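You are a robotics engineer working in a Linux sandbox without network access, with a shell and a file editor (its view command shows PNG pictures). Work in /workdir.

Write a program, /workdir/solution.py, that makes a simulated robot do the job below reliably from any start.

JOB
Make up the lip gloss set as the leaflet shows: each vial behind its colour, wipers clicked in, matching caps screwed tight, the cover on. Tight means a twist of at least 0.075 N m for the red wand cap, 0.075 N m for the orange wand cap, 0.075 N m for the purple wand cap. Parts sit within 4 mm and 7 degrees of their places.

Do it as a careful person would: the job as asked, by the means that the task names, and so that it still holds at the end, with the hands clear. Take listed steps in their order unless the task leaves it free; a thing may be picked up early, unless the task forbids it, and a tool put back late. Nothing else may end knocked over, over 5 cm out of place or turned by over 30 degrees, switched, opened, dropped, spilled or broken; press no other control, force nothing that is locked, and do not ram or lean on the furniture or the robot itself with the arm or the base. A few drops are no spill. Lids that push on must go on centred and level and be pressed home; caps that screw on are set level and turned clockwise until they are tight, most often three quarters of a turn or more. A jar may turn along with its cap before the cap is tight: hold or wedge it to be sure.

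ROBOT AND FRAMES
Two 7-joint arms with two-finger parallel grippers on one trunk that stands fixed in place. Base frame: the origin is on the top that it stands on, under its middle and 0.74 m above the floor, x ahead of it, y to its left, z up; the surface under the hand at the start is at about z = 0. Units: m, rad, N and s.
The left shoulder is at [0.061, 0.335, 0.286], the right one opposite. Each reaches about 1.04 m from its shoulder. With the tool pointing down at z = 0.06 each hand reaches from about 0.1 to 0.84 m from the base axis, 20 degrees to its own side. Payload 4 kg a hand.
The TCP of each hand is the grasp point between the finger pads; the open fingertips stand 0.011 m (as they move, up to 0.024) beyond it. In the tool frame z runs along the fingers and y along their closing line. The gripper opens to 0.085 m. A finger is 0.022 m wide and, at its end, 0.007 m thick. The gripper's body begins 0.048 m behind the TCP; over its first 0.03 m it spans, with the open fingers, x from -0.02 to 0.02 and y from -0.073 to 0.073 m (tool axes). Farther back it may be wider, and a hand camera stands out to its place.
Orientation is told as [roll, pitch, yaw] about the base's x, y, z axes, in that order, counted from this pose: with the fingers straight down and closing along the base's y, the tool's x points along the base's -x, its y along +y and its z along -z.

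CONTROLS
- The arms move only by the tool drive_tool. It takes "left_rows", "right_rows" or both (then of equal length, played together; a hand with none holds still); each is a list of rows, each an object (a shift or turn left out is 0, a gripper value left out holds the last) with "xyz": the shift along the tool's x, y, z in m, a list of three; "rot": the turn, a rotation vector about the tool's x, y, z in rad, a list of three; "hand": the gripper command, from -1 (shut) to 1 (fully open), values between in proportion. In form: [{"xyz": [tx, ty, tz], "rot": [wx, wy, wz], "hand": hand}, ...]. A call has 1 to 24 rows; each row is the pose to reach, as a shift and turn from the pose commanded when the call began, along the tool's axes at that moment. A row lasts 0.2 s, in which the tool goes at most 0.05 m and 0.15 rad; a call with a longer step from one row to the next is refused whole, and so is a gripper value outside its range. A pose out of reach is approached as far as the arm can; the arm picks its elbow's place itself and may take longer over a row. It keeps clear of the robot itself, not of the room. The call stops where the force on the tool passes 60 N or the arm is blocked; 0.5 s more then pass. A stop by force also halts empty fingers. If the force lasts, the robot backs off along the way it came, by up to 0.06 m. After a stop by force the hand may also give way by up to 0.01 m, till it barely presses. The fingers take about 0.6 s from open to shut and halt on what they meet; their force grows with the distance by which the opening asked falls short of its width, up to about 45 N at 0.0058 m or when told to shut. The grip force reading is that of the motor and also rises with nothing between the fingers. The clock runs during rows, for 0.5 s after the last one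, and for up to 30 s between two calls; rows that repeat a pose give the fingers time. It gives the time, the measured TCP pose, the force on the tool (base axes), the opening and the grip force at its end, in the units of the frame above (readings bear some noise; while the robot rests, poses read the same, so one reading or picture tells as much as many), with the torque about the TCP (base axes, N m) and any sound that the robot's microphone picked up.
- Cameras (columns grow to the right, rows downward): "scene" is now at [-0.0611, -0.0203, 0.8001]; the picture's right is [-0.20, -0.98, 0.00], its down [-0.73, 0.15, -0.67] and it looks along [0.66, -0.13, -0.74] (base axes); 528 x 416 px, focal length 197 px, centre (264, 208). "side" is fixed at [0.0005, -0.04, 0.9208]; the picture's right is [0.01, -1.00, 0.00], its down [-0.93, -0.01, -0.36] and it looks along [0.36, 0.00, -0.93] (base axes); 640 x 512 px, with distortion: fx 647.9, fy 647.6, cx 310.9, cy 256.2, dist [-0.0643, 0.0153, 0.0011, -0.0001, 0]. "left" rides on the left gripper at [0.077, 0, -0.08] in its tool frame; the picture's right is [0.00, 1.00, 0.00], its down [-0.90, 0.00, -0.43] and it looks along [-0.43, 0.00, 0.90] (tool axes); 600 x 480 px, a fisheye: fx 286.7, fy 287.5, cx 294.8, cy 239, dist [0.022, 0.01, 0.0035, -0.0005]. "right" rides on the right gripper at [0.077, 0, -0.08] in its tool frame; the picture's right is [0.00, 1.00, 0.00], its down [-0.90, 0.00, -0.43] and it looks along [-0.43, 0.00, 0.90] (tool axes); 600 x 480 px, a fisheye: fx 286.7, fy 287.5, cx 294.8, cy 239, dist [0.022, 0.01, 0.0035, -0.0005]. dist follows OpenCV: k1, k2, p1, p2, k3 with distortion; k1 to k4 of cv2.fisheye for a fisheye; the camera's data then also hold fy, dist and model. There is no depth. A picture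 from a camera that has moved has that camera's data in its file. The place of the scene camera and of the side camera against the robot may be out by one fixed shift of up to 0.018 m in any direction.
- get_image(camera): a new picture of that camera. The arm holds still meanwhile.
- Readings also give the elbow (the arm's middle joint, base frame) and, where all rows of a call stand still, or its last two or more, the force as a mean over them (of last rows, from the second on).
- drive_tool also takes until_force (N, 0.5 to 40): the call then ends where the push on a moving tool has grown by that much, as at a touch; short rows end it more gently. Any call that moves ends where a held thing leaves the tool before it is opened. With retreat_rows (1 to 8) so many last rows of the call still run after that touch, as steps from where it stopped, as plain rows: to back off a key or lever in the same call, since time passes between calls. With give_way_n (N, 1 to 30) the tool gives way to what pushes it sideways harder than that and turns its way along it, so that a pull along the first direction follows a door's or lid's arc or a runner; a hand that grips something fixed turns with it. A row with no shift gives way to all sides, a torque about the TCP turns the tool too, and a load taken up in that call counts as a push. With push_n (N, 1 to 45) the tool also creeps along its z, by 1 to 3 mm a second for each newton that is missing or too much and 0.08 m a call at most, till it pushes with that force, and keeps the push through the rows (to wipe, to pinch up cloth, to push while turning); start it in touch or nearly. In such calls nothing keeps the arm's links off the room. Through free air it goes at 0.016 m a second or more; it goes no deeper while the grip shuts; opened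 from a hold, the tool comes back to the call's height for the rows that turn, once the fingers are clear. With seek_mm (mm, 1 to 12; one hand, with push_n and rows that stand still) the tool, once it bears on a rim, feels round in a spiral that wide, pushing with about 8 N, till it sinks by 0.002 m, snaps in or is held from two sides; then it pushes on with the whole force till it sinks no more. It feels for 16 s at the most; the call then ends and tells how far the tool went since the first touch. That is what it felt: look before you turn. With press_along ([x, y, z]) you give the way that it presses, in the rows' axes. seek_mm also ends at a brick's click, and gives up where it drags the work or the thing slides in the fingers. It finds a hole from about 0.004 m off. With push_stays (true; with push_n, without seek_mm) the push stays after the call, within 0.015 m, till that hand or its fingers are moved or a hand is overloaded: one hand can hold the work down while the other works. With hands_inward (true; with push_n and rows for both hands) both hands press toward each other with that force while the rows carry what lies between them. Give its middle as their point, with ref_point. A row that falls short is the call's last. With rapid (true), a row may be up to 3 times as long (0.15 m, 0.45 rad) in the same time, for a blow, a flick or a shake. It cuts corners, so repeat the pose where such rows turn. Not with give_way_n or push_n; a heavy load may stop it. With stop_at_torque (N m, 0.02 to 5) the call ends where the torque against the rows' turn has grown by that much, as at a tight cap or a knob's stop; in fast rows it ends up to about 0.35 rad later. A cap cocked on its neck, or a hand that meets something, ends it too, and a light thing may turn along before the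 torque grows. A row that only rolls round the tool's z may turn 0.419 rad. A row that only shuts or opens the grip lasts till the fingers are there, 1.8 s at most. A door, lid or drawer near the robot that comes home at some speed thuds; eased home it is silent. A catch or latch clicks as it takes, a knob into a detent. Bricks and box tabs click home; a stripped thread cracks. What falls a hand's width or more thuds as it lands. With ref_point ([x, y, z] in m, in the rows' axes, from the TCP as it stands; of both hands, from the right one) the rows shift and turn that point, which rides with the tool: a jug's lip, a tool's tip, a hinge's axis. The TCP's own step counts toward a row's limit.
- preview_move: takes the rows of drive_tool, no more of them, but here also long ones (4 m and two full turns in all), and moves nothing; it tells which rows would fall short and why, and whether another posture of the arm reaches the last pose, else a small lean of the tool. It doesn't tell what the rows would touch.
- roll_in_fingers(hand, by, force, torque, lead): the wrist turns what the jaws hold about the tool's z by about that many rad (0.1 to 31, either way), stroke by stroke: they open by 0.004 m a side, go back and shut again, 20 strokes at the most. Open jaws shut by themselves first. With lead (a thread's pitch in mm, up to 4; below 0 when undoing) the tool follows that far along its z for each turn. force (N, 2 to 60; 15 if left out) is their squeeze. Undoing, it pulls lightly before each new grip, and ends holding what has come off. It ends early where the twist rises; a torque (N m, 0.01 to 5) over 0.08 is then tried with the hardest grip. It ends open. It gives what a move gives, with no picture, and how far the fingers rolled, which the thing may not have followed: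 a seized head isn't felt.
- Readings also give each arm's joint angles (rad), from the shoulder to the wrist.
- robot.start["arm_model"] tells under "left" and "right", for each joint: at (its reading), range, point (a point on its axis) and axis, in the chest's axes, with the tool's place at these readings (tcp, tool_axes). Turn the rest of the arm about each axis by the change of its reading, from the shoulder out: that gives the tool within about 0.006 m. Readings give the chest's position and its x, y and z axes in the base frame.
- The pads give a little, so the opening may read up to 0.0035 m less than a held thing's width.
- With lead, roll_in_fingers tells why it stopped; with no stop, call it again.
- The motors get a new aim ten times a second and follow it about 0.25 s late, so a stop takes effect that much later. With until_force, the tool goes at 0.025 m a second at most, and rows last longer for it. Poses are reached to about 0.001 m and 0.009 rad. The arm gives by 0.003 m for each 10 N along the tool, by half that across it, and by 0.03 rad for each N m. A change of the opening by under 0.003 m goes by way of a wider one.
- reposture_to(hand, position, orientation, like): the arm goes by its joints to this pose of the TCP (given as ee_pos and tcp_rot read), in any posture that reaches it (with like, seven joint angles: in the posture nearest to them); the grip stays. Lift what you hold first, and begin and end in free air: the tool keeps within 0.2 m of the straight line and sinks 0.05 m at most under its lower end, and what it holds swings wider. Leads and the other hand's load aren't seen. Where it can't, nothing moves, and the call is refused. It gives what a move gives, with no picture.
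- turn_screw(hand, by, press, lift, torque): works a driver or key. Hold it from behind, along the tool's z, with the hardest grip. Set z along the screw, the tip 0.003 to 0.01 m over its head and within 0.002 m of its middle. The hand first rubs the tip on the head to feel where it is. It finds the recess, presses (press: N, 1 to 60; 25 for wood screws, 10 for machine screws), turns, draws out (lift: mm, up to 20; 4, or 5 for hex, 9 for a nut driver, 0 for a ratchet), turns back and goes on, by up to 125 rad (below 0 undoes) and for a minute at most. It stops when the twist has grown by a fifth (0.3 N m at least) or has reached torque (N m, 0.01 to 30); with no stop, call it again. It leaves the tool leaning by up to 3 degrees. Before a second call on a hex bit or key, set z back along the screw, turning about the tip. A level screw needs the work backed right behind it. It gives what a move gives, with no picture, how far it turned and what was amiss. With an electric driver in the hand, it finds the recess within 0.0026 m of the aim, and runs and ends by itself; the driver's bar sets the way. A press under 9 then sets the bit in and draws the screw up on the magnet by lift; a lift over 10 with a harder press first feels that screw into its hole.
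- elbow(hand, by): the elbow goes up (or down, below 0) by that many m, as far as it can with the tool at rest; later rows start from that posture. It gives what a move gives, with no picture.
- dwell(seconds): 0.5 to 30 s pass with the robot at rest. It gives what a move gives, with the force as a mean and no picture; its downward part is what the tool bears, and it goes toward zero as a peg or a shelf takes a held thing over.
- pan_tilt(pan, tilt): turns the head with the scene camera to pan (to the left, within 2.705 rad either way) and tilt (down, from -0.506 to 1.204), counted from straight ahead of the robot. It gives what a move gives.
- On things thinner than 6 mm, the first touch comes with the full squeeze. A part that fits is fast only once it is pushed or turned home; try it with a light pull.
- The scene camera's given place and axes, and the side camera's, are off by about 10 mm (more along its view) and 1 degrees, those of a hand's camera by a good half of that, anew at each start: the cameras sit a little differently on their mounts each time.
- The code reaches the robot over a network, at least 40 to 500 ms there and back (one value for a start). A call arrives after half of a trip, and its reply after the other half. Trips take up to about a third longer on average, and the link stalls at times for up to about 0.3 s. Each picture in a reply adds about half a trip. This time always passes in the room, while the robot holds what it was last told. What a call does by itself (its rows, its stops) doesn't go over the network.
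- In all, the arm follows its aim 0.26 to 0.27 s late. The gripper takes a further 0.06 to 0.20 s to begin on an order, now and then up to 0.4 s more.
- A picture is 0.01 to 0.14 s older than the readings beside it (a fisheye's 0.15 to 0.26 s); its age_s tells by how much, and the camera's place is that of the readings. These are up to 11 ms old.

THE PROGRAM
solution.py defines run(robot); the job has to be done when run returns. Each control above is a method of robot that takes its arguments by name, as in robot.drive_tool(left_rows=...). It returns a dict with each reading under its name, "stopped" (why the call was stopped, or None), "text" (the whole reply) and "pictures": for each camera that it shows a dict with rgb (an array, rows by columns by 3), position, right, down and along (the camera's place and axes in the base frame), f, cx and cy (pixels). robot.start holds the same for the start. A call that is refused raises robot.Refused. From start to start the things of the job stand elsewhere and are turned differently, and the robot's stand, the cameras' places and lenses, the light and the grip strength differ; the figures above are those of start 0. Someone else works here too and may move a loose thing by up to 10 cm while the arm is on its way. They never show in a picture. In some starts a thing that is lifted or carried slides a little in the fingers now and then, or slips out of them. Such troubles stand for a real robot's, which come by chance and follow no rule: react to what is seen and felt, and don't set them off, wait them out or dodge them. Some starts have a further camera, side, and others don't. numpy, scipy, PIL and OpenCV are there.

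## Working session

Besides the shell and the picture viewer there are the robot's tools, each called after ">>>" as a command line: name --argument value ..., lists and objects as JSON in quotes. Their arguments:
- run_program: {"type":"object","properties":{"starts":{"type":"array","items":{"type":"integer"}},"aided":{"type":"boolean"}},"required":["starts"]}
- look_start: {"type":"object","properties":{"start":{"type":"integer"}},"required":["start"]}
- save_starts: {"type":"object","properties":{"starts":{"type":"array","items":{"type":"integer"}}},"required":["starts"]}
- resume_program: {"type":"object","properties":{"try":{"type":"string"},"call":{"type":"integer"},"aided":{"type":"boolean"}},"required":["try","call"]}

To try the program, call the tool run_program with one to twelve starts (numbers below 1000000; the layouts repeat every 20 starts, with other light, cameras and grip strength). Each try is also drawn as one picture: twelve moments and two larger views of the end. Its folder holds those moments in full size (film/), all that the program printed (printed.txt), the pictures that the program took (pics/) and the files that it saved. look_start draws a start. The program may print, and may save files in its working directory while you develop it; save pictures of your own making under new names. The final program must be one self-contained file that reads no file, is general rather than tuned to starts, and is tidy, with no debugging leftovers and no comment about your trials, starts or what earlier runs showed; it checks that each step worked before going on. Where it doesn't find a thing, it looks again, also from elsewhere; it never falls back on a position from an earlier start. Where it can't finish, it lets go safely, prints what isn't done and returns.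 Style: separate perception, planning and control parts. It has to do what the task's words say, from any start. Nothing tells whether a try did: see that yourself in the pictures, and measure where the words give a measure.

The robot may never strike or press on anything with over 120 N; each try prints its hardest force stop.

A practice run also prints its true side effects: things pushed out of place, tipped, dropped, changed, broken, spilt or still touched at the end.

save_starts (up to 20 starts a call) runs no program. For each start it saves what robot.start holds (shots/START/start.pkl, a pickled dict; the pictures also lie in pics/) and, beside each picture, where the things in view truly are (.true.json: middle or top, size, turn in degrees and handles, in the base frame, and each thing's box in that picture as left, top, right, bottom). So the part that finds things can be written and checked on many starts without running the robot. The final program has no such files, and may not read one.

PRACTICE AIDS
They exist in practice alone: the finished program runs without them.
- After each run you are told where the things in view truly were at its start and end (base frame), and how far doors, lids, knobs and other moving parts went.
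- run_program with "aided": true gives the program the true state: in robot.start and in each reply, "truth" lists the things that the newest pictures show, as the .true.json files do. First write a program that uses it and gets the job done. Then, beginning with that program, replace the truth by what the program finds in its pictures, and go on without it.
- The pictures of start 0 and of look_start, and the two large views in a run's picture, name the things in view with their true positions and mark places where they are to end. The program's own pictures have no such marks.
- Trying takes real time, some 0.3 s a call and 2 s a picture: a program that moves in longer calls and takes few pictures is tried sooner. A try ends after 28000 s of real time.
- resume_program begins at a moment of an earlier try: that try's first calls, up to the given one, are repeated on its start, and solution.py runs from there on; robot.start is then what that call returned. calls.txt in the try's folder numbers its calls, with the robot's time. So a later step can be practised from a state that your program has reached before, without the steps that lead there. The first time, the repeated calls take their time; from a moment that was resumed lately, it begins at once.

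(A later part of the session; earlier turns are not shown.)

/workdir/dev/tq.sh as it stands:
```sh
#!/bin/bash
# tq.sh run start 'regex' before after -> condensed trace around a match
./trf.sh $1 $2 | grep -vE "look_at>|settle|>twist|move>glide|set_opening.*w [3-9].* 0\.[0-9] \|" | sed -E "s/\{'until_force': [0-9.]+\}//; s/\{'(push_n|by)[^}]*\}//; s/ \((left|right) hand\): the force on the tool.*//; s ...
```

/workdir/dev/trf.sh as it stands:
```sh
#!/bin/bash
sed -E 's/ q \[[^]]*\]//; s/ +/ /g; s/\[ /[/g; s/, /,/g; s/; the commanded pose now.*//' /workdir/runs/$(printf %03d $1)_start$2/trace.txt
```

```bash
cd /workdir/dev && ./tq.sh 29 66 grope 8 4 | cut -c1-260 | head -60
```

```text
#61 fetch>take>glide>fly L [298.5 207.2 85.4] [0.0,-0.001,1.258] F [-0.5,0.1,-0.7] T [0.04,-0.04,0.02] w 21.8 24.2 | 
#63 insert>hover>move>swing>reposture L [153.7 -74.7 192.5] [0.002,0.004,2.174] F [0.0,0.5,-0.5] T [-0.01,-0.03,0.01] w 21.8 23.8 | 
#64 insert>hover>feel  L [154. -74.2 120.3] [-0.005,-0.004,2.175] F [0.5,-0.3,-0.6] T [0.0,-0.02,0.04] w 21.8 24.2 | 
#65 fit_vial>insert>hover>look PIC 25
 HELD red vial sup 0.93/56 moved [-0. 0. -0.9] [0. -0. -0.] 
 CONF stand True sup 0.79/305 [188. -50.6 0. ] [0. 0. 34.7] 
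#66 insert>lower>feel  L [153. -74. 89.6] [-0.005,-0.004,2.175] F [-0.7,-0.3,0.4] T [0.03,0.0,0.04] w 21.8 24.4 | 
#68 insert>lower>feel  L [153.3 -75.3 84.4] [-0.005,-0.008,2.183] F [-0.4,1.1,0.3] T [0.0,-0.04,0.01] w 21.8 23.5 | stopped in row 9
#69 insert>lower>grope  L [154.3 -67.1 68. ] [0.004,-0.004,2.192] F [-4.8,0.0,5.9] T [-0.05,0.1,-0.1] w 21.8 23.7 | went: [0.0006,0.0077,0.0]
 LOC stand [26,27] True sup 0.89 1.4s [187.9 -42.9 0. ] [0. 0. 35.5] 
 LOC red vial [26,27] True sup 0.88 1.4s [153.9 -67.5 13.3] [0. -0. 36.3] 
 LOC orange vial [28,29] True sup 0.91 0.2s [282.4 155.3 9.2] [-0. -0. -16.9] 
#80 fetch>take>move>swing>reposture L [283. 155.1 149.8] [0.002,0.0,2.843] F [-0.3,0.3,-0.1] T [0.01,0.01,0.03] w 32.9 0.0 | 
```

```bash
cd /workdir/dev && cat p6_job.py
```

```text
# ======================================================================================
# The job
# ======================================================================================

ATTEMPTS = 8
SWEEP = ((0.33, 0.36, 3.1), (0.30, 0.20, 2.9), (0.27, 0.04, 2.6), (0.25, 0.04, 1.6), (0.31, 0.20, 1.6))
SEARCH_SPOTS = lattice(np.arange(0.10, 0.63, 0.13), np.arange(-0.52, 0.66, 0.13), [0.02])
HOVER = 0.014
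LIFT = 0.02
PRESS_OPENING = 0.004
SCREW_OPENING = 0.032


class Worker:
    """Moves the arms about, looks at things, takes them up and sets them down."""

    def __init__(self, robot):
        self.link = Link(robot)
        self.arms = [Arm(self.link, side) for side in SIDES]
        self.scene = Scene()
        self.planner = Planner(self.scene, self.arms)
        self.active = self.arms[0]

    def unfold(self):
        """Draw the hands back and down, out from under the shelf, and park them."""
        for arm in self.arms:
            x, y = arm.pose[:2, 3]
            arm.reposture(arm.joints, frame((min(x, 0.30), y, 0.18), arm.pose[:3, :3]))
            arm.reposture(arm.reach.posture(arm.reach.park))

    def move(self, arm, goal):
        """Rise above the parts and cross over to above a pose."""
        space = self.planner.space(arm)
        if not arm.is_at(space.aloft(arm.pose)):
            arm.glide(space.aloft(arm.aim))
        if not arm.is_at(space.aloft(goal)):
            route = space.route(arm.joints, space.aloft(goal))
            if route is None:
                raise Setback(f"the {arm.side} arm has no clear way")
            for joints in route:
                arm.swing(joints)

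    def travel(self, arm, goal):
        if arm is not self.active:
            self.move(self.active, self.active.reach.park)
            self.active = arm
        with self.planner.trying(goal):
            self.move(arm, goal)

    def free_arms(self):
        """The arms that may be sent to look, the active one first."""
        return [self.active] + [arm for arm in self.arms if arm is not self.active and not self.active.load]

    def look_at(self, points, screens, views, arms):
        arm, tool = self.planner.close_view(arms, points, screens, views)
        if tool is None:
            return []
        self.travel(arm, tool)
        return [arm.look()]

    def sweep(self, arm):
        """Pictures of an arm's half of the table."""
        views, side = [], np.sign(arm.reach.shoulder[1])
        for tool in [arm.reach.park] + [tool_pose((x, side * y, 0.18), side * yaw) for x, y, yaw in SWEEP]:
            self.travel(arm, tool)
            views.append(arm.look())
        return views

    def calibrate(self, arm):
        """Learn a hand camera's mount, and the stand's pose, from pictures of the stand."""
        stand, fits = self.scene.stand, []
        for tool in self.planner.calibration_views(arm):
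            self.travel(arm, tool)
            fits.append(sight_stand(stand.model, arm.look(), stand.middle))
        sound = [fit for fit in fits if fit.support > stand.model.least_support]
        pose = calibrate_mount(arm.camera, stand.model.standing, sound) if len(sound) >= 4 else None
        if pose is None:
            if sound:
                self.scene.put(stand, on_table(sound[-1].pose))
            raise Setback(f"the {arm.side} camera's pictures of the stand disagree")
        self.scene.put(stand, pose, [fit.edges[0].view for fit in sound])
        return list(stand.views)

    def sightings(self, thing):
        """Search the table for a lost thing, outward from where it was last known to be.
        Pauses at each sighting; if the search is taken up again, that one was false."""
        views, decoys, spots, centre = [], [], list(SEARCH_SPOTS), thing.last_place
        while spots:
            here = self.active.pose[:3, 3]
            spot = spots.pop(np.argmin([length(s - centre) + 0.4 * length(s - here) for s in spots]))
            near = [view for view in views if length(view.eye - spot) < 0.27 and view.shows([spot])[0]]
            if len(near) < 3:
                views = nearest_views(views, spot, count=12) + self.look_at([spot], (), near, self.free_arms())
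                if len(views) > 1 and self.scene.locate(thing, nearest_views(views, spot, count=5), decoys=decoys):
                    decoys += [box.grown(0.005) for box in thing.boxes]
                    yield
        raise Setback(f"the {thing.name} is nowhere to be seen")

    def inspect(self, thing):
        """Measure a thing's pose from close by, and catch up with changes around it."""
        sightings = self.sightings(thing)
        for _ in range(6):
            if thing.pose is None:
                next(sightings)
            expected, views = thing.middle, []
            for k in range(2 if tilt(thing.pose) < 0.1 else 3):
                arms = [self.active] if k else self.free_arms()
                views += self.look_at(thing.landmarks, self.scene.screens(thing), views, arms)
            if not (views and self.scene.track(thing, views)):
                self.scene.lose(thing)
            elif length(thing.middle - expected) < 0.03:
                return
        raise Setback(f"the {thing.name} could not be measured")

    def take(self, thing, pick):
        arm, planned = pick.arm, thing.pose
        back = shift(z=-0.04 if pick.grip.offset else 0)
        self.travel(arm, pick.tool @ back)
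        with self.planner.trying(pick.tool):
            arm.set_opening(pick.grip.opening)
            depth = thing.top - Solid(finger_boxes(arm.opening)).lowest(pick.tool @ back)
            arm.descend(raised(pick.tool @ back, depth + HOVER))
        if not self.scene.confirm(thing, arm.look()):
            raise Setback(f"the {thing.name} is no longer where it was")
        if thing.model.symmetry == 2:
            tool = thing.pose @ inverse(planned) @ pick.tool
        else:
            tool = shift(*thing.middle - apply(planned, thing.model.standing.middle)) @ pick.tool
        with self.planner.trying(pick.tool):
            for pose in (tool @ back, tool) if pick.grip.offset else (tool,):
                arm.descend(pose)
                arm.settle(pose, tolerance=0.0007)
            arm.grasp(thing, pick.grip)
        self.scene.lose(thing)
        arm.glide(raised(arm.aim, LIFT), 0.006)

    def placing(self, arm, goals):
        """The tool pose that brings the load to the first of some goals that it can be brought to."""
        load = arm.load
        for goal in goals:
            cost, tool = self.planner.placing(arm, load.thing, load.pose, load.grip.opening, goal)
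            if cost < np.inf:
                return tool
        raise Setback(f"the {arm.side} hand can't bring the {load.thing.name} to its place")

    def measure_load(self, arm, view):
        load = arm.load
        fit = refine_held(load.thing.model, view.tool @ load.pose, view.unloaded(), self.scene.screens(load.thing),
                          load.overlap)
        if fit.support > 0.4:
            load.pose = inverse(view.tool) @ fit.pose

    def lower(self, arm, goal, seat):
        """Lower the load to a pose, lining it up anew just before it enters and before the close fit begins.
        Where it lands on a rim, feel for the way in.  Returns whether it has come to rest at the pose."""
        tool, foot = goal @ inverse(arm.load.pose), arm.load.pose[:3, 3]
        stages = sorted({seat.entry, seat.catch}, reverse=True)
        for height in stages:
            if arm.feel(raised(tool, height + 0.004), step=0.004):
                break
            arm.settle(raised(tool, height + 0.004), foot)
        else:
            if not arm.feel(raised(tool, -0.011), seat.force):
                return False
        for _ in stages:
            if arm.pose[2, 3] > tool[2, 3] + seat.rest:
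                arm.grope()
        return arm.pose[2, 3] < tool[2, 3] + seat.rest

    def let_go(self, arm, pose):
        arm.load.thing.last_axis = pose[:3, 0]
        self.scene.put(arm.load.thing, pose)
        arm.release()

    def set_down(self, arm, goals):
        """Carry the load to one of some poses away from the stand, low if the way is clear, and leave it there."""
        tool = self.placing(arm, goals)
        above = raised(tool, LIFT)
        if above[:3, 0] @ arm.aim[:3, 0] > 0.4 and self.planner.space(arm).admits(paced(arm.aim, above, 0.01), 0.005):
            with self.planner.trying(tool):
                arm.glide(above, 0.01)
        else:
            self.travel(arm, tool)
        self.lower(arm, tool @ arm.load.pose, OPEN_SEAT)
        self.let_go(arm, tool @ arm.load.pose)

    def hover(self, arm, seat):
        """Hold the load just over a seat, having seen that the stand is still there.
        Returns the load's pose in the seat, turned as it is held."""
        stand = self.scene.stand
        for _ in range(3):
            tool = self.placing(arm, [raised(stand.pose @ seat.pose, seat.rest)])
            self.travel(arm, tool)
            if not arm.feel(raised(tool, seat.entry + arm.load.overlap + 0.006 - seat.rest), step=0.005):
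                view = arm.look()
                self.measure_load(arm, view)
                if self.scene.confirm(stand, view.unloaded() if arm.load.thing is self.scene.cover else view):
                    held = arm.pose @ arm.load.pose
                    return max(equivalents(arm.load.thing.model, stand.pose @ seat.pose),
                               key=lambda pose: pose[:3, 0] @ held[:3, 0])
            self.inspect(stand)
        raise Setback("the stand is not where it was")

    def insert(self, arm, seat):
        for _ in range(2):
            goal = self.hover(arm, seat)
            if self.lower(arm, goal, seat):
                self.let_go(arm, raised(goal, (arm.pose @ arm.load.pose)[2, 3] - goal[2, 3]))
                return
        raise Setback(f"the {arm.load.thing.name} does not go in")

    def put_back(self):
        if self.active.load:
            self.set_down(self.active, self.planner.resting_places(self.active.load))

    def relocate(self, thing, places):
        """Move a thing to the first of some places that a hand can bring it to.  Returns whether there was one."""
        plan = self.planner.staging(thing, places, self.active)
        if plan:
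            pick, place = plan
            self.take(thing, pick)
            self.set_down(pick.arm, [place])
        return plan is not None

    def shove(self, thing):
        """Push a fallen part into the open.  Returns whether there was a way to do so."""
        plan = self.planner.shove(thing) if tilt(thing.pose) > FALLEN else None
        if plan:
            arm, start, end = plan
            self.travel(arm, start)
            with self.planner.trying(start):
                arm.set_opening(0.0)
                arm.descend(start)
                arm.descend(end)
            self.scene.put(thing, shift(*end[:3, 3] - start[:3, 3]) @ thing.pose)
        return plan is not None

    def rearrange(self, thing):
        """Move the stand or the cover to the nearest free place that suits it.  Returns whether there was one."""
        self.inspect(thing)
        places = self.planner.free_places(thing, turn(z=heading(thing.pose)))
        moved = self.relocate(thing, filter(self.planner.workable, places) if thing is self.scene.stand else places)
        if moved:
            self.inspect(thing)
        return moved

    def make_room(self, part):
        """Move the cover or the stand away from a part that it crowds.  Returns whether one was moved."""
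        crowding = [thing for thing in (self.scene.cover, self.scene.stand)
                    if thing is not part and thing.pose is not None
                    and Solid(thing.model.boxes).gap(thing.pose, Solid(part.boxes)) < 0.02]
        return any(map(self.rearrange, crowding))

    def find_stand(self):
        if self.scene.stand.pose is None:
            self.inspect(self.scene.stand)
        return self.scene.stand

    def make_stand_workable(self):
        """Move the stand if the hands can't work on it.  Returns whether it was moved."""
        stand = self.find_stand()
        return not self.planner.workable(stand.pose, most_cost=3.0) and self.rearrange(stand)

    def fetch(self, part, seat):
        """Take up a part so that it can be brought to a seat, if need be after turning it over or freeing it.
        Returns the arm that holds it."""
        for _ in range(6):
            goal = raised(self.scene.stand.pose @ seat.pose, seat.rest)
            pick = self.planner.pick(part, goal, self.active)
            if pick:
                self.take(part, pick)
                return pick.arm
            stopovers = (self.relocate(part, places) for places in self.planner.stopovers(part, goal))
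            if not (self.make_stand_workable() or any(stopovers) or self.shove(part) or self.make_room(part)):
                break
            self.inspect(part)
        raise Setback(f"no hand can take hold of the {part.name}")

    def reach_onto(self, thing, height, opening, arms, twist=0.0):
        """Bring an empty hand straight over a seated thing.  Returns the arm and the tool pose at
        which the fingertips are at the given height."""
        choice = self.planner.overhead(thing, height, opening, arms, twist)
        if choice is None:
            self.make_stand_workable()
            raise Setback(f"no hand can come down on the {thing.name}")
        arm, tool = choice
        self.travel(arm, tool)
        arm.set_opening(opening)
        arm.descend(raised(tool, 0.025))
        if not self.scene.confirm(self.scene.stand, arm.look()):
            raise Setback("the stand is no longer where it was")
        return arm, tool


class Job(Worker):
    """The steps of the job.  Each looks first, does what is still to do, and checks the result."""

    def __init__(self, robot):
        super().__init__(robot)
        self.views = []
        self.sockets = {}

    def steps(self):
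        yield "unfold the arms", self.unfold
        yield "survey the table", self.survey
        for arm in self.arms[::-1]:
            yield f"calibrate the {arm.side} camera", lambda arm=arm: self.views.extend(self.calibrate(arm))
        yield "find the parts", lambda: self.scene.locate_all(self.views)
        yield "bring the stand within reach", self.prepare_stand
        yield "read the stand's labels", self.read_stand
        for step, words in ((self.fit_vial, "stand the {} vial behind its colour"),
                            (self.fit_wiper, "click a wiper into the {} vial"),
                            (self.fit_cap, "screw the {} cap tight")):
            for colour in COLOURS:
                yield words.format(colour), partial(step, colour)
        yield "put the cover on", self.fit_cover

    def attempt(self, step):
        for remaining in reversed(range(ATTEMPTS)):
            try:
                self.put_back()
                return step()
            except Setback as setback:
                if not remaining:
                    raise
                print(f"Trying again: {setback}")

    def survey(self):
        """Get a first idea of where the leaflet and the stand are."""
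        scene = self.scene
        self.views = [view for arm in self.arms for view in self.sweep(arm)]
        scene.leaflet.pose = sight_leaflet(scene.leaflet.model, self.views)
        fit = max((sight_stand(scene.stand.model, view) for view in self.views), key=lambda fit: fit.support)
        if fit.support < scene.stand.model.least_support:
            raise Setback("the stand is nowhere to be seen")
        scene.put(scene.stand, on_table(fit.pose))

    def prepare_stand(self):
        """Bring the stand within reach.  If it has moved, calibrate anew where the cameras see it better."""
        self.make_stand_workable()
        if not any(view in self.views for view in self.scene.stand.views):
            for arm in self.arms[::-1]:
                self.calibrate(arm)
        self.views.clear()

    def read_stand(self):
        """Tell the stand's front from its back, and note which socket lies behind which colour."""
        stand = self.find_stand()
        views, screens = list(stand.views), self.scene.screens(stand)
        for spin in 2 * spins(2):
            for _ in range(2):
                clarity, colours = read_labels(stand.pose, views, screens)
                if clarity > 0.12:
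                    self.sockets = dict(zip(colours, SOCKETS))
                    return
                stand.turn_round()
            labels = apply(stand.pose @ spin, lattice(SOCKETS, [-STAND_HALF[1] - 0.001], [LABEL_LEVEL]))
            eaves = block(*np.add(STAND_HALF, 0.005), STAND_TOP, STAND_TOP + 0.001).moved(stand.pose)
            views += self.look_at(labels, [eaves, *screens], views[-1:], self.free_arms())
        self.inspect(stand)
        raise Setback("the stand's labels can't be read")

    def install(self, part, seat):
        """Bring a part to its seat, unless it is seen there already."""
        stand = self.find_stand()
        self.inspect(part)
        if not seat.holds(stand.pose, part.pose):
            self.insert(self.fetch(part, seat), seat)
            self.inspect(part)
        if not seat.holds(stand.pose, part.pose):
            raise Setback(f"the {part.name} is not in its place")
        self.scene.seat(part)

    def fit_vial(self, colour):
        self.install(self.scene.vials[colour], vial_seat(self.sockets[colour]))

    def fit_wiper(self, colour):
        wiper, seat, snaps = self.scene.wipers[colour], wiper_seat(self.sockets[colour]), self.link.snaps
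        self.install(wiper, seat)
        arm, tool = self.reach_onto(wiper, seat.pose[2, 3] + WIPER_HEIGHT, PRESS_OPENING, self.free_arms())
        for force in (8, 16, 24):
            arm.feel(raised(tool, -0.012), force)
            home = abs(arm.pose[2, 3] - tool[2, 3]) < 0.0013
            if home and self.link.snaps > snaps:
                break
        arm.set_opening(SCREW_OPENING)
        if not home:
            raise Setback(f"the {colour} vial's wiper has not clicked in")
        wiper.pose = shift(*wiper.pose[:2, 3], seat.pose[2, 3])
        self.scene.seat(wiper)

    def fit_cap(self, colour):
        cap, seat = self.scene.caps[colour], cap_seat(self.sockets[colour])
        self.install(cap, seat)
        arm, tool = self.reach_onto(cap, seat.pose[2, 3] + 0.019, SCREW_OPENING, self.arms[::-1], twist=1.0)
        arm.descend(tool)
        arm.settle(tool, tolerance=0.0007)
        turned = arm.spin(16.0)
        askew = cap.pose[2, 3] - turned / (2 * np.pi) * THREAD_PITCH > seat.pose[2, 3] + 0.002
        if askew:
            arm.spin(-turned - 2.0)
        tight = not askew and arm.tighten(2 * CAP_RADIUS)
        arm.set_opening(SCREW_OPENING)
        self.inspect(cap)
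        if not tight or cap.pose[2, 3] > seat.pose[2, 3] + 0.0022:
            raise Setback(f"the {colour} cap is not screwed down tight")
        self.scene.seat(cap)

    def fit_cover(self):
        self.install(self.scene.cover, cover_seat())

    def withdraw(self):
        """Put back what is held and park the hand; failing that, set it down on the spot and rise."""
        try:
            self.attempt(lambda: self.move(self.active, self.active.reach.park))
        except Setback:
            with suppress(Setback):
                if self.active.load:
                    self.active.feel(raised(self.active.aim, -self.active.aim[2, 3]), step=0.004)
                    self.active.release()
                self.active.glide(self.planner.space(self.active).aloft(self.active.aim))


def run(robot):
    job = Job(robot)
    steps = list(job.steps())
    try:
        while steps:
            job.attempt(steps[0][1])
            steps.pop(0)
    except Setback as setback:
        print(f"Stopped, as {setback}.")
    finally:
        job.withdraw()
        print(f"Still to do: {'; '.join(words for words, _ in steps)}." if steps else "The set is made up.")
```

```bash
cd /workdir/dev && cat p0_head.py p5_ctrl.py
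```

```text
"""Make up the lip gloss set: vials into the stand, wipers clicked in, caps screwed tight, cover on.

Perception fits the parts' outlines to pictures of the hand cameras, whose mounts are calibrated
on the stand.  Planning chooses the hand, the grasp and the path.  Control drives the arms.
The job ties them together and checks each step by sight and by touch.

Poses are 4 x 4 matrices in the base frame; units are m, rad and N.
"""
import copy
import itertools
from contextlib import contextmanager, suppress
from dataclasses import dataclass, replace
from functools import cached_property, partial

import cv2
import numpy as np
from scipy.ndimage import gaussian_filter1d
from scipy.spatial.transform import Rotation

# ======================================================================================
# Dimensions
# ======================================================================================

COLOURS = ("red", "orange", "purple")
SIDES = ("left", "right")

BOARD_TOP = 0.009
BOARD_RIM = 0.007
VIAL_FELT_HALF = (0.093, 0.073)
WAND_FELT_HALF = (0.093, 0.083)
PEGS = ((-0.055, 0.038), (0.0, 0.038), (0.055, 0.038))
PEG_RADIUS = 0.002
PEG_TOP = 0.017
RACK_TOP = 0.064
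RACK_CORNERS = ((-0.078, -0.060, 0.0), (0.078, -0.030, RACK_TOP))

LEAFLET_HALF = 0.21
LEAFLET_HEIGHT = 0.305
LEAFLET_LEAN = np.radians(30)
LEAFLET_DEPTH = 0.193

STAND_HALF = (0.062, 0.018)
STAND_TOP = 0.030
PLINTH_HALF = (0.069, 0.025)
PLINTH_TOP = 0.012
SOCKET_HALF = 0.0115
SOCKET_FLOOR = 0.013
SOCKETS = (-0.042, 0.0, 0.042)
LABEL_LEVEL = 0.020

VIAL_HALF = 0.0109
VIAL_SHOULDER = 0.060
VIAL_HEIGHT = 0.070
NECK_RADIUS = 0.0074
NECK_BORE = 0.0058

WIPER_RADIUS = 0.0072
WIPER_BORE = 0.0045
WIPER_BODY = 0.0056
WIPER_FOOT = 0.0037
WIPER_TAPER = 0.0071
WIPER_FLANGE = 0.0122
WIPER_HEIGHT = 0.015
WIPER_SEAT = 0.058

CAP_RADIUS = 0.0109
CAP_HEIGHT = 0.0306
CAP_BAND = 0.004
CAP_RESTING = 0.0656
CAP_SEAT = 0.0604
THREAD_PITCH = 0.003
WAND_RADIUS = 0.0019
WAND_LENGTH = 0.050

COVER_HALF = (0.065, 0.021)
COVER_HEIGHT = 0.098
COVER_WALL = 0.002
BADGE_RADIUS = 0.009

FULL_OPENING = 0.085
CAMERA_PLACE = (0.077, 0.0, -0.080)
CAMERA_PITCH = np.radians(25.5)

# ======================================================================================
# Geometry
# ======================================================================================

UP = np.array([0.0, 0.0, 1.0])
TOOL_DOWN = np.diag([-1.0, 1.0, -1.0, 1.0])


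def frame(position=(0, 0, 0), rotation=np.eye(3)):
    pose = np.eye(4)
    pose[:3, :3], pose[:3, 3] = rotation, position
    return pose


def shift(x=0.0, y=0.0, z=0.0):
    return frame((x, y, z))


def turn(x=0.0, y=0.0, z=0.0):
    """The turn by a rotation vector."""
    return frame(rotation=Rotation.from_rotvec([x, y, z]).as_matrix())


def inverse(pose):
    return frame(-pose[:3, :3].T @ pose[:3, 3], pose[:3, :3].T)


def apply(pose, points):
    return np.asarray(points, float) @ pose[:3, :3].T + pose[:3, 3]


def rotation_vector(pose):
    return Rotation.from_matrix(pose[:3, :3]).as_rotvec()


def nudged(pose, step):
    """The pose after a shift and a turn (six numbers) along its own axes."""
    return pose @ shift(*step[:3]) @ turn(*step[3:])


def raised(pose, height):
    return shift(z=height) @ pose


def heading(pose):
    return np.arctan2(pose[1, 0], pose[0, 0])


def tilt(pose):
    return np.arccos(np.clip(pose[2, 2], -1, 1))


def fall_line(pose):
    """The heading toward which a tilted pose leans."""
    return np.arctan2(pose[1, 2], pose[0, 2] + 1e-6)


def on_table(pose):
    return shift(*pose[:2, 3]) @ turn(z=heading(pose))


def length(vectors):
    return np.linalg.norm(vectors, axis=-1)


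def unit(vectors):
    return vectors / (length(vectors)[..., None] + 1e-12)


def ramp(values, low, high):
    return np.clip((values - low) / (high - low), 0, 1)


def tool_pose(position, yaw=0.0, lean=0.0, roll=0.0):
    """A tool pose counted from straight down; a positive lean brings the camera on top."""
    return frame(position, Rotation.from_euler("xyz", [roll, lean, yaw]).as_matrix()) @ TOOL_DOWN


def tool_angles(pose):
    """Yaw, lean and roll of a tool pose."""
    return Rotation.from_matrix((pose @ TOOL_DOWN)[:3, :3]).as_euler("xyz")[::-1]


def fingertip_reach(opening):
    """How far the fingertips stand beyond the TCP; they swing forward as the gripper shuts."""
    return 0.024 - 0.057 + np.sqrt(0.057 ** 2 - (opening / 2 - 0.006) ** 2)


@dataclass
class Box:
    """A box between two corners that are given in its own frame."""
    pose: np.ndarray
    low: tuple
    high: tuple

    def moved(self, pose):
        return Box(pose @ self.pose, self.low, self.high)

    def grown(self, margin):
        return Box(self.pose, np.subtract(self.low, margin), np.add(self.high, margin))

    def corners(self):
        return apply(self.pose, list(itertools.product(*zip(self.low, self.high))))

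    def distance(self, points):
        """Distance of each point from the box, below zero inside it."""
        local = apply(inverse(self.pose), points)
        beyond = np.maximum(np.subtract(self.low, local), local - self.high)
        return length(np.maximum(beyond, 0)) + np.minimum(beyond.max(-1), 0)

    def hides(self, eye, points):
        """For each point, whether the box lies between it and the eye."""
        to_local = inverse(self.pose)
        start = apply(to_local, eye)
        way = apply(to_local, points) - start + 1e-12
        first, second = (self.low - start) / way, (self.high - start) / way
        enter, leave = np.minimum(first, second).max(-1), np.maximum(first, second).min(-1)
        return (enter < leave) & (enter < 1) & (leave > 0)


def block(half_x, half_y, bottom, top):
    return Box(np.eye(4), (-half_x, -half_y, bottom), (half_x, half_y, top))


def circle(radius, z, count=28):
    angles = np.linspace(0, 2 * np.pi, count, endpoint=False)
    return np.c_[radius * np.cos(angles), radius * np.sin(angles), np.full(count, z)]


def rectangle(half_x, half_y, z, x=0.0):
    return np.array([(x + i * half_x, j * half_y, z) for i, j in ((1, 1), (-1, 1), (-1, -1), (1, -1))])


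def cylinder(radius, bottom, top):
    return np.r_[circle(radius, bottom), circle(radius, top)]


def bevelled(box, bevel):
    """The corners of a box whose edges are cut back."""
    insets = bevel * (1 - np.eye(3))
    return np.concatenate([Box(box.pose, box.low + inset, box.high - inset).corners() for inset in insets])


def lattice(*axes):
    return np.array(list(itertools.product(*axes)), float)


def spins(count):
    """Evenly spaced turns about the z axis."""
    return [turn(z=2 * np.pi * k / count) for k in range(count)]


def finger_boxes(opening):
    """The fingers and the gripper's palm, in the tool frame."""
    gap, tip = opening / 2, fingertip_reach(opening)
    finger = [((-0.011, gap, tip - 0.038), (0.011, gap + 0.008, tip)),
              ((-0.011, gap + 0.008, tip - 0.038), (0.011, gap + 0.016, tip - 0.018)),
              ((-0.019, gap + 0.002, -0.048), (0.019, gap + 0.036, tip - 0.036))]
    boxes = [Box(spin, *corners) for spin in spins(2) for corners in finger]
    return boxes + [block(0.02, 0.073, -0.078, -0.048)]


# ======================================================================================
# Control
# ======================================================================================

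ARM_GIVE = np.array([0.00015, 0.00015, 0.00035])
TIGHT_TWIST = 0.11
TIGHTENING_GRIP = 21


class Setback(Exception):
    """A step did not go as planned; the job looks again and tries once more."""


class Refusal(Setback):
    """The robot would not carry out a call."""


class Link:
    """Calls the robot, keeps its newest readings and counts the snaps that it has heard."""

    def __init__(self, robot):
        self.robot = robot
        self.readings = dict(robot.start)
        self.snaps = 0

    def call(self, control, **arguments):
        try:
            reply = getattr(self.robot, control)(**arguments)
        except self.robot.Refused as refusal:
            raise Refusal(f"{control} was refused: {refusal}") from refusal
        if "clock" in reply:
            self.readings = {**self.readings, **reply}
        self.snaps += "snap" in reply["text"]
        return reply


def paced(start, goal, step):
    """One pose for each row on the straight way to a goal, easing in and out."""
    way, turned = goal[:3, 3] - start[:3, 3], rotation_vector(inverse(start) @ goal)
    steps = max(length(way) / step, length(turned) / 0.1, 0.1)
    count = int(np.ceil(steps + min(2.0, steps)))
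    speeds = np.minimum(np.minimum(np.arange(1, count + 1), np.arange(count, 0, -1)), 3)
    return [shift(*share * way) @ start @ turn(*share * turned) for share in np.cumsum(speeds) / speeds.sum()]


@dataclass
class Load:
    """A held thing, its pose in the tool frame, and the pose that it was taken from.
    A slack load has left the pads, but may still hang between the fingers."""
    thing: Thing
    pose: np.ndarray
    grip: Grip
    origin: np.ndarray
    slack: bool = False

    @property
    def overlap(self):
        """How far the thing can slide down before it leaves the fingers."""
        return self.thing.model.boxes[0].high[2] - self.grip.height


class Arm:
    """One arm with its gripper and its camera."""

    def __init__(self, link, side):
        start = link.robot.start
        self.link, self.side = link, side
        self.reach = Reach(start["arm_model"][side], start["chest position"])
        self.camera = HandCamera(start["pictures"][side])
        self.aim = self.pose
        self.load = None
        self.grip_stiffness = 4500.0

    def reading(self, name):
        return self.link.readings[f"{self.side}_{name}"]

    @property
    def pose(self):
        return tool_pose(self.reading("ee_pos"), *self.reading("tcp_rot")[::-1])

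    @property
    def unloaded_pose(self):
        """Where the tool would be if the arm did not give way to the force on it."""
        push = self.reading("force") @ self.pose[:3, :3]
        return self.pose @ shift(*(-ARM_GIVE * push * (abs(push) > 2)))

    @property
    def joints(self):
        return np.array(self.reading("joint angles"))

    @property
    def opening(self):
        return self.reading("gripper_width")

    @property
    def load_boxes(self):
        return [box.moved(self.load.pose) for box in self.load.thing.model.boxes] if self.load else []

    def is_at(self, pose):
        offset = inverse(self.pose) @ pose
        return length(offset[:3, 3]) < 0.004 and length(rotation_vector(offset)) < 0.05

    def look(self):
        picture = self.link.call("get_image", camera=self.side)["pictures"][self.side]
        return View(self.camera, picture["rgb"], self.pose, self.opening, self.load_boxes)

    def grips(self, width):
        """Whether the fingers have halted on something of this width."""
        return self.reading("gripper_force") > 2 and -0.003 < self.opening - width < 0.004

    def check_load(self, since):
        """Raise a setback if the load has slipped out since the tool was at an earlier pose."""
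        load = self.load
        if load and not load.slack and not self.grips(load.grip.width):
            may_hang = load.thing.model.kind == "wiper"
            self.load = replace(load, pose=shift(z=0.03) @ load.pose, slack=True) if may_hang else None
            load.thing.last_place = (since[:3, 3] + self.pose[:3, 3]) / 2
            raise Setback(f"the {load.thing.name} slipped out of the fingers")

    def reposture(self, joints, tool=None):
        """Go by a straight line in the joints to a posture, or to a pose in the posture nearest to it."""
        since, tool = self.pose, self.reach.chain(joints)[0] if tool is None else tool
        stopped = self.link.call("reposture_to", hand=self.side, position=tool[:3, 3].tolist(),
                                 orientation=tool_angles(tool)[::-1].tolist(), like=joints.tolist())["stopped"]
        self.aim = self.pose
        self.check_load(since)
        if stopped:
            raise Setback(f"the {self.side} arm was stopped: {stopped}")

    def drive(self, poses, opening=None, **options):
        """Play one row for each pose.  Returns why the rows were stopped, or None."""
        hand = {} if opening is None else {"hand": float(2 * opening / FULL_OPENING - 1)}
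        for first in range(0, len(poses), 24):
            since, part = self.pose, poses[first:first + 24]
            steps = [inverse(self.aim) @ pose for pose in part]
            rows = [{"xyz": step[:3, 3].tolist(), "rot": rotation_vector(step).tolist(), **hand} for step in steps]
            reply = self.link.call("drive_tool", **{f"{self.side}_rows": rows}, **options)
            stopped = reply["stopped"] or ("out of reach" if "out of reach" in reply["text"] else None)
            self.aim = self.unloaded_pose if stopped or "push_n" in options else part[-1]
            self.check_load(since)
            if stopped:
                return stopped
        return None

    def set_opening(self, opening):
        self.drive([self.aim], opening)

    def fly(self, poses, **options):
        """Go through some poses in free air."""
        stopped = self.drive(poses + poses[-1:], **options)
        if stopped:
            raise Setback(f"the {self.side} arm was stopped: {stopped}")

    def glide(self, goal, step=0.02, **options):
        self.fly(paced(self.aim, goal, step), **options)

    def swing(self, joints):
        """Go to a posture.  Where the robot will not do so by its joints, drive the tool along the same path."""
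        try:
            self.reposture(joints)
        except Refusal:
            stops = [self.aim] + [self.reach.chain(between)[0] for between in np.linspace(self.joints, joints, 9)[1:]]
            self.fly([pose for leg in zip(stops, stops[1:]) for pose in paced(*leg, 0.02)])

    def descend(self, goal):
        """Go straight to a pose among the parts, ready to stop at a touch."""
        self.glide(goal, 0.005, until_force=4)

    def feel(self, goal, force=4, step=0.0015):
        """Creep toward a pose until the tool is pushed back.  Returns whether it was."""
        return self.drive(paced(self.aim, goal, step), until_force=force) is not None

    def settle(self, goal, point=(0, 0, 0), tolerance=0.0004):
        """Correct in free air until a point that rides with the tool is where the goal puts it."""
        for _ in range(4):
            miss = apply(goal, point) - apply(self.pose, point)
            turned = length(rotation_vector(inverse(self.pose) @ goal))
            if length(miss[:2]) < tolerance and abs(miss[2]) < 0.001 and turned < 0.01:
                break
            self.aim = shift(*-miss) @ goal if turned < 0.01 else self.pose
            self.drive([goal] * 2)

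    def grope(self):
        """With the load on a rim, feel round in a spiral until it sinks."""
        self.drive([self.aim] * 2, push_n=6, seek_mm=5, press_along=(-UP @ self.aim[:3, :3]).tolist())

    def squeeze(self, width, force):
        """Shut the fingers on a thing with about the given force, learning how hard this gripper grips.
        Returns whether they hold it."""
        for _ in range(2):
            asked = max(0.0, width - force / self.grip_stiffness)
            self.set_opening(asked)
            if not self.grips(width):
                return False
            felt = self.reading("gripper_force")
            self.grip_stiffness = np.clip(felt / max(self.opening - asked, 0.001), 1500, 9000)
            if abs(felt - force) < 0.2 * force:
                break
        return True

    def grasp(self, thing, grip):
        if not self.squeeze(grip.width, grip.force):
            self.set_opening(grip.opening)
            raise Setback(f"the fingers missed the {thing.name}")
        held = inverse(self.pose) @ thing.pose
        self.load = Load(thing, held if grip.twist or grip.offset else between_pads(held), grip, thing.pose)

    def release(self):
        opening, self.load = self.load.grip.opening, None
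        self.set_opening(opening - 0.004)

    def twist(self, count):
        """The mean of so many readings of the torque against a clockwise turn."""
        return np.mean([self.link.call("dwell", seconds=0.5)[f"{self.side}_ft_torque"][2] for _ in range(count)])

    def spin(self, angle):
        """Spin a cap along its thread until it binds or comes off.  Returns by how much it was turned."""
        reply = self.link.call("roll_in_fingers", hand=self.side, by=float(angle), force=15.0, torque=0.1,
                               lead=float(np.copysign(2.0, angle)))
        self.aim = self.pose
        return reply["fingers rolled"]

    def tighten(self, width):
        """Turn a cap on in small steps, bearing down so that the stand stays put.  The grip slips
        before the thread is harmed.  Returns whether the cap is tight."""
        if self.squeeze(width, TIGHTENING_GRIP):
            for _ in range(16):
                self.drive([self.aim @ turn(z=0.022)] * 2, push_n=8)
                if self.reading("ft_torque")[2] > 0.8 * TIGHT_TWIST and self.twist(6) > TIGHT_TWIST:
                    return True
        return False
```

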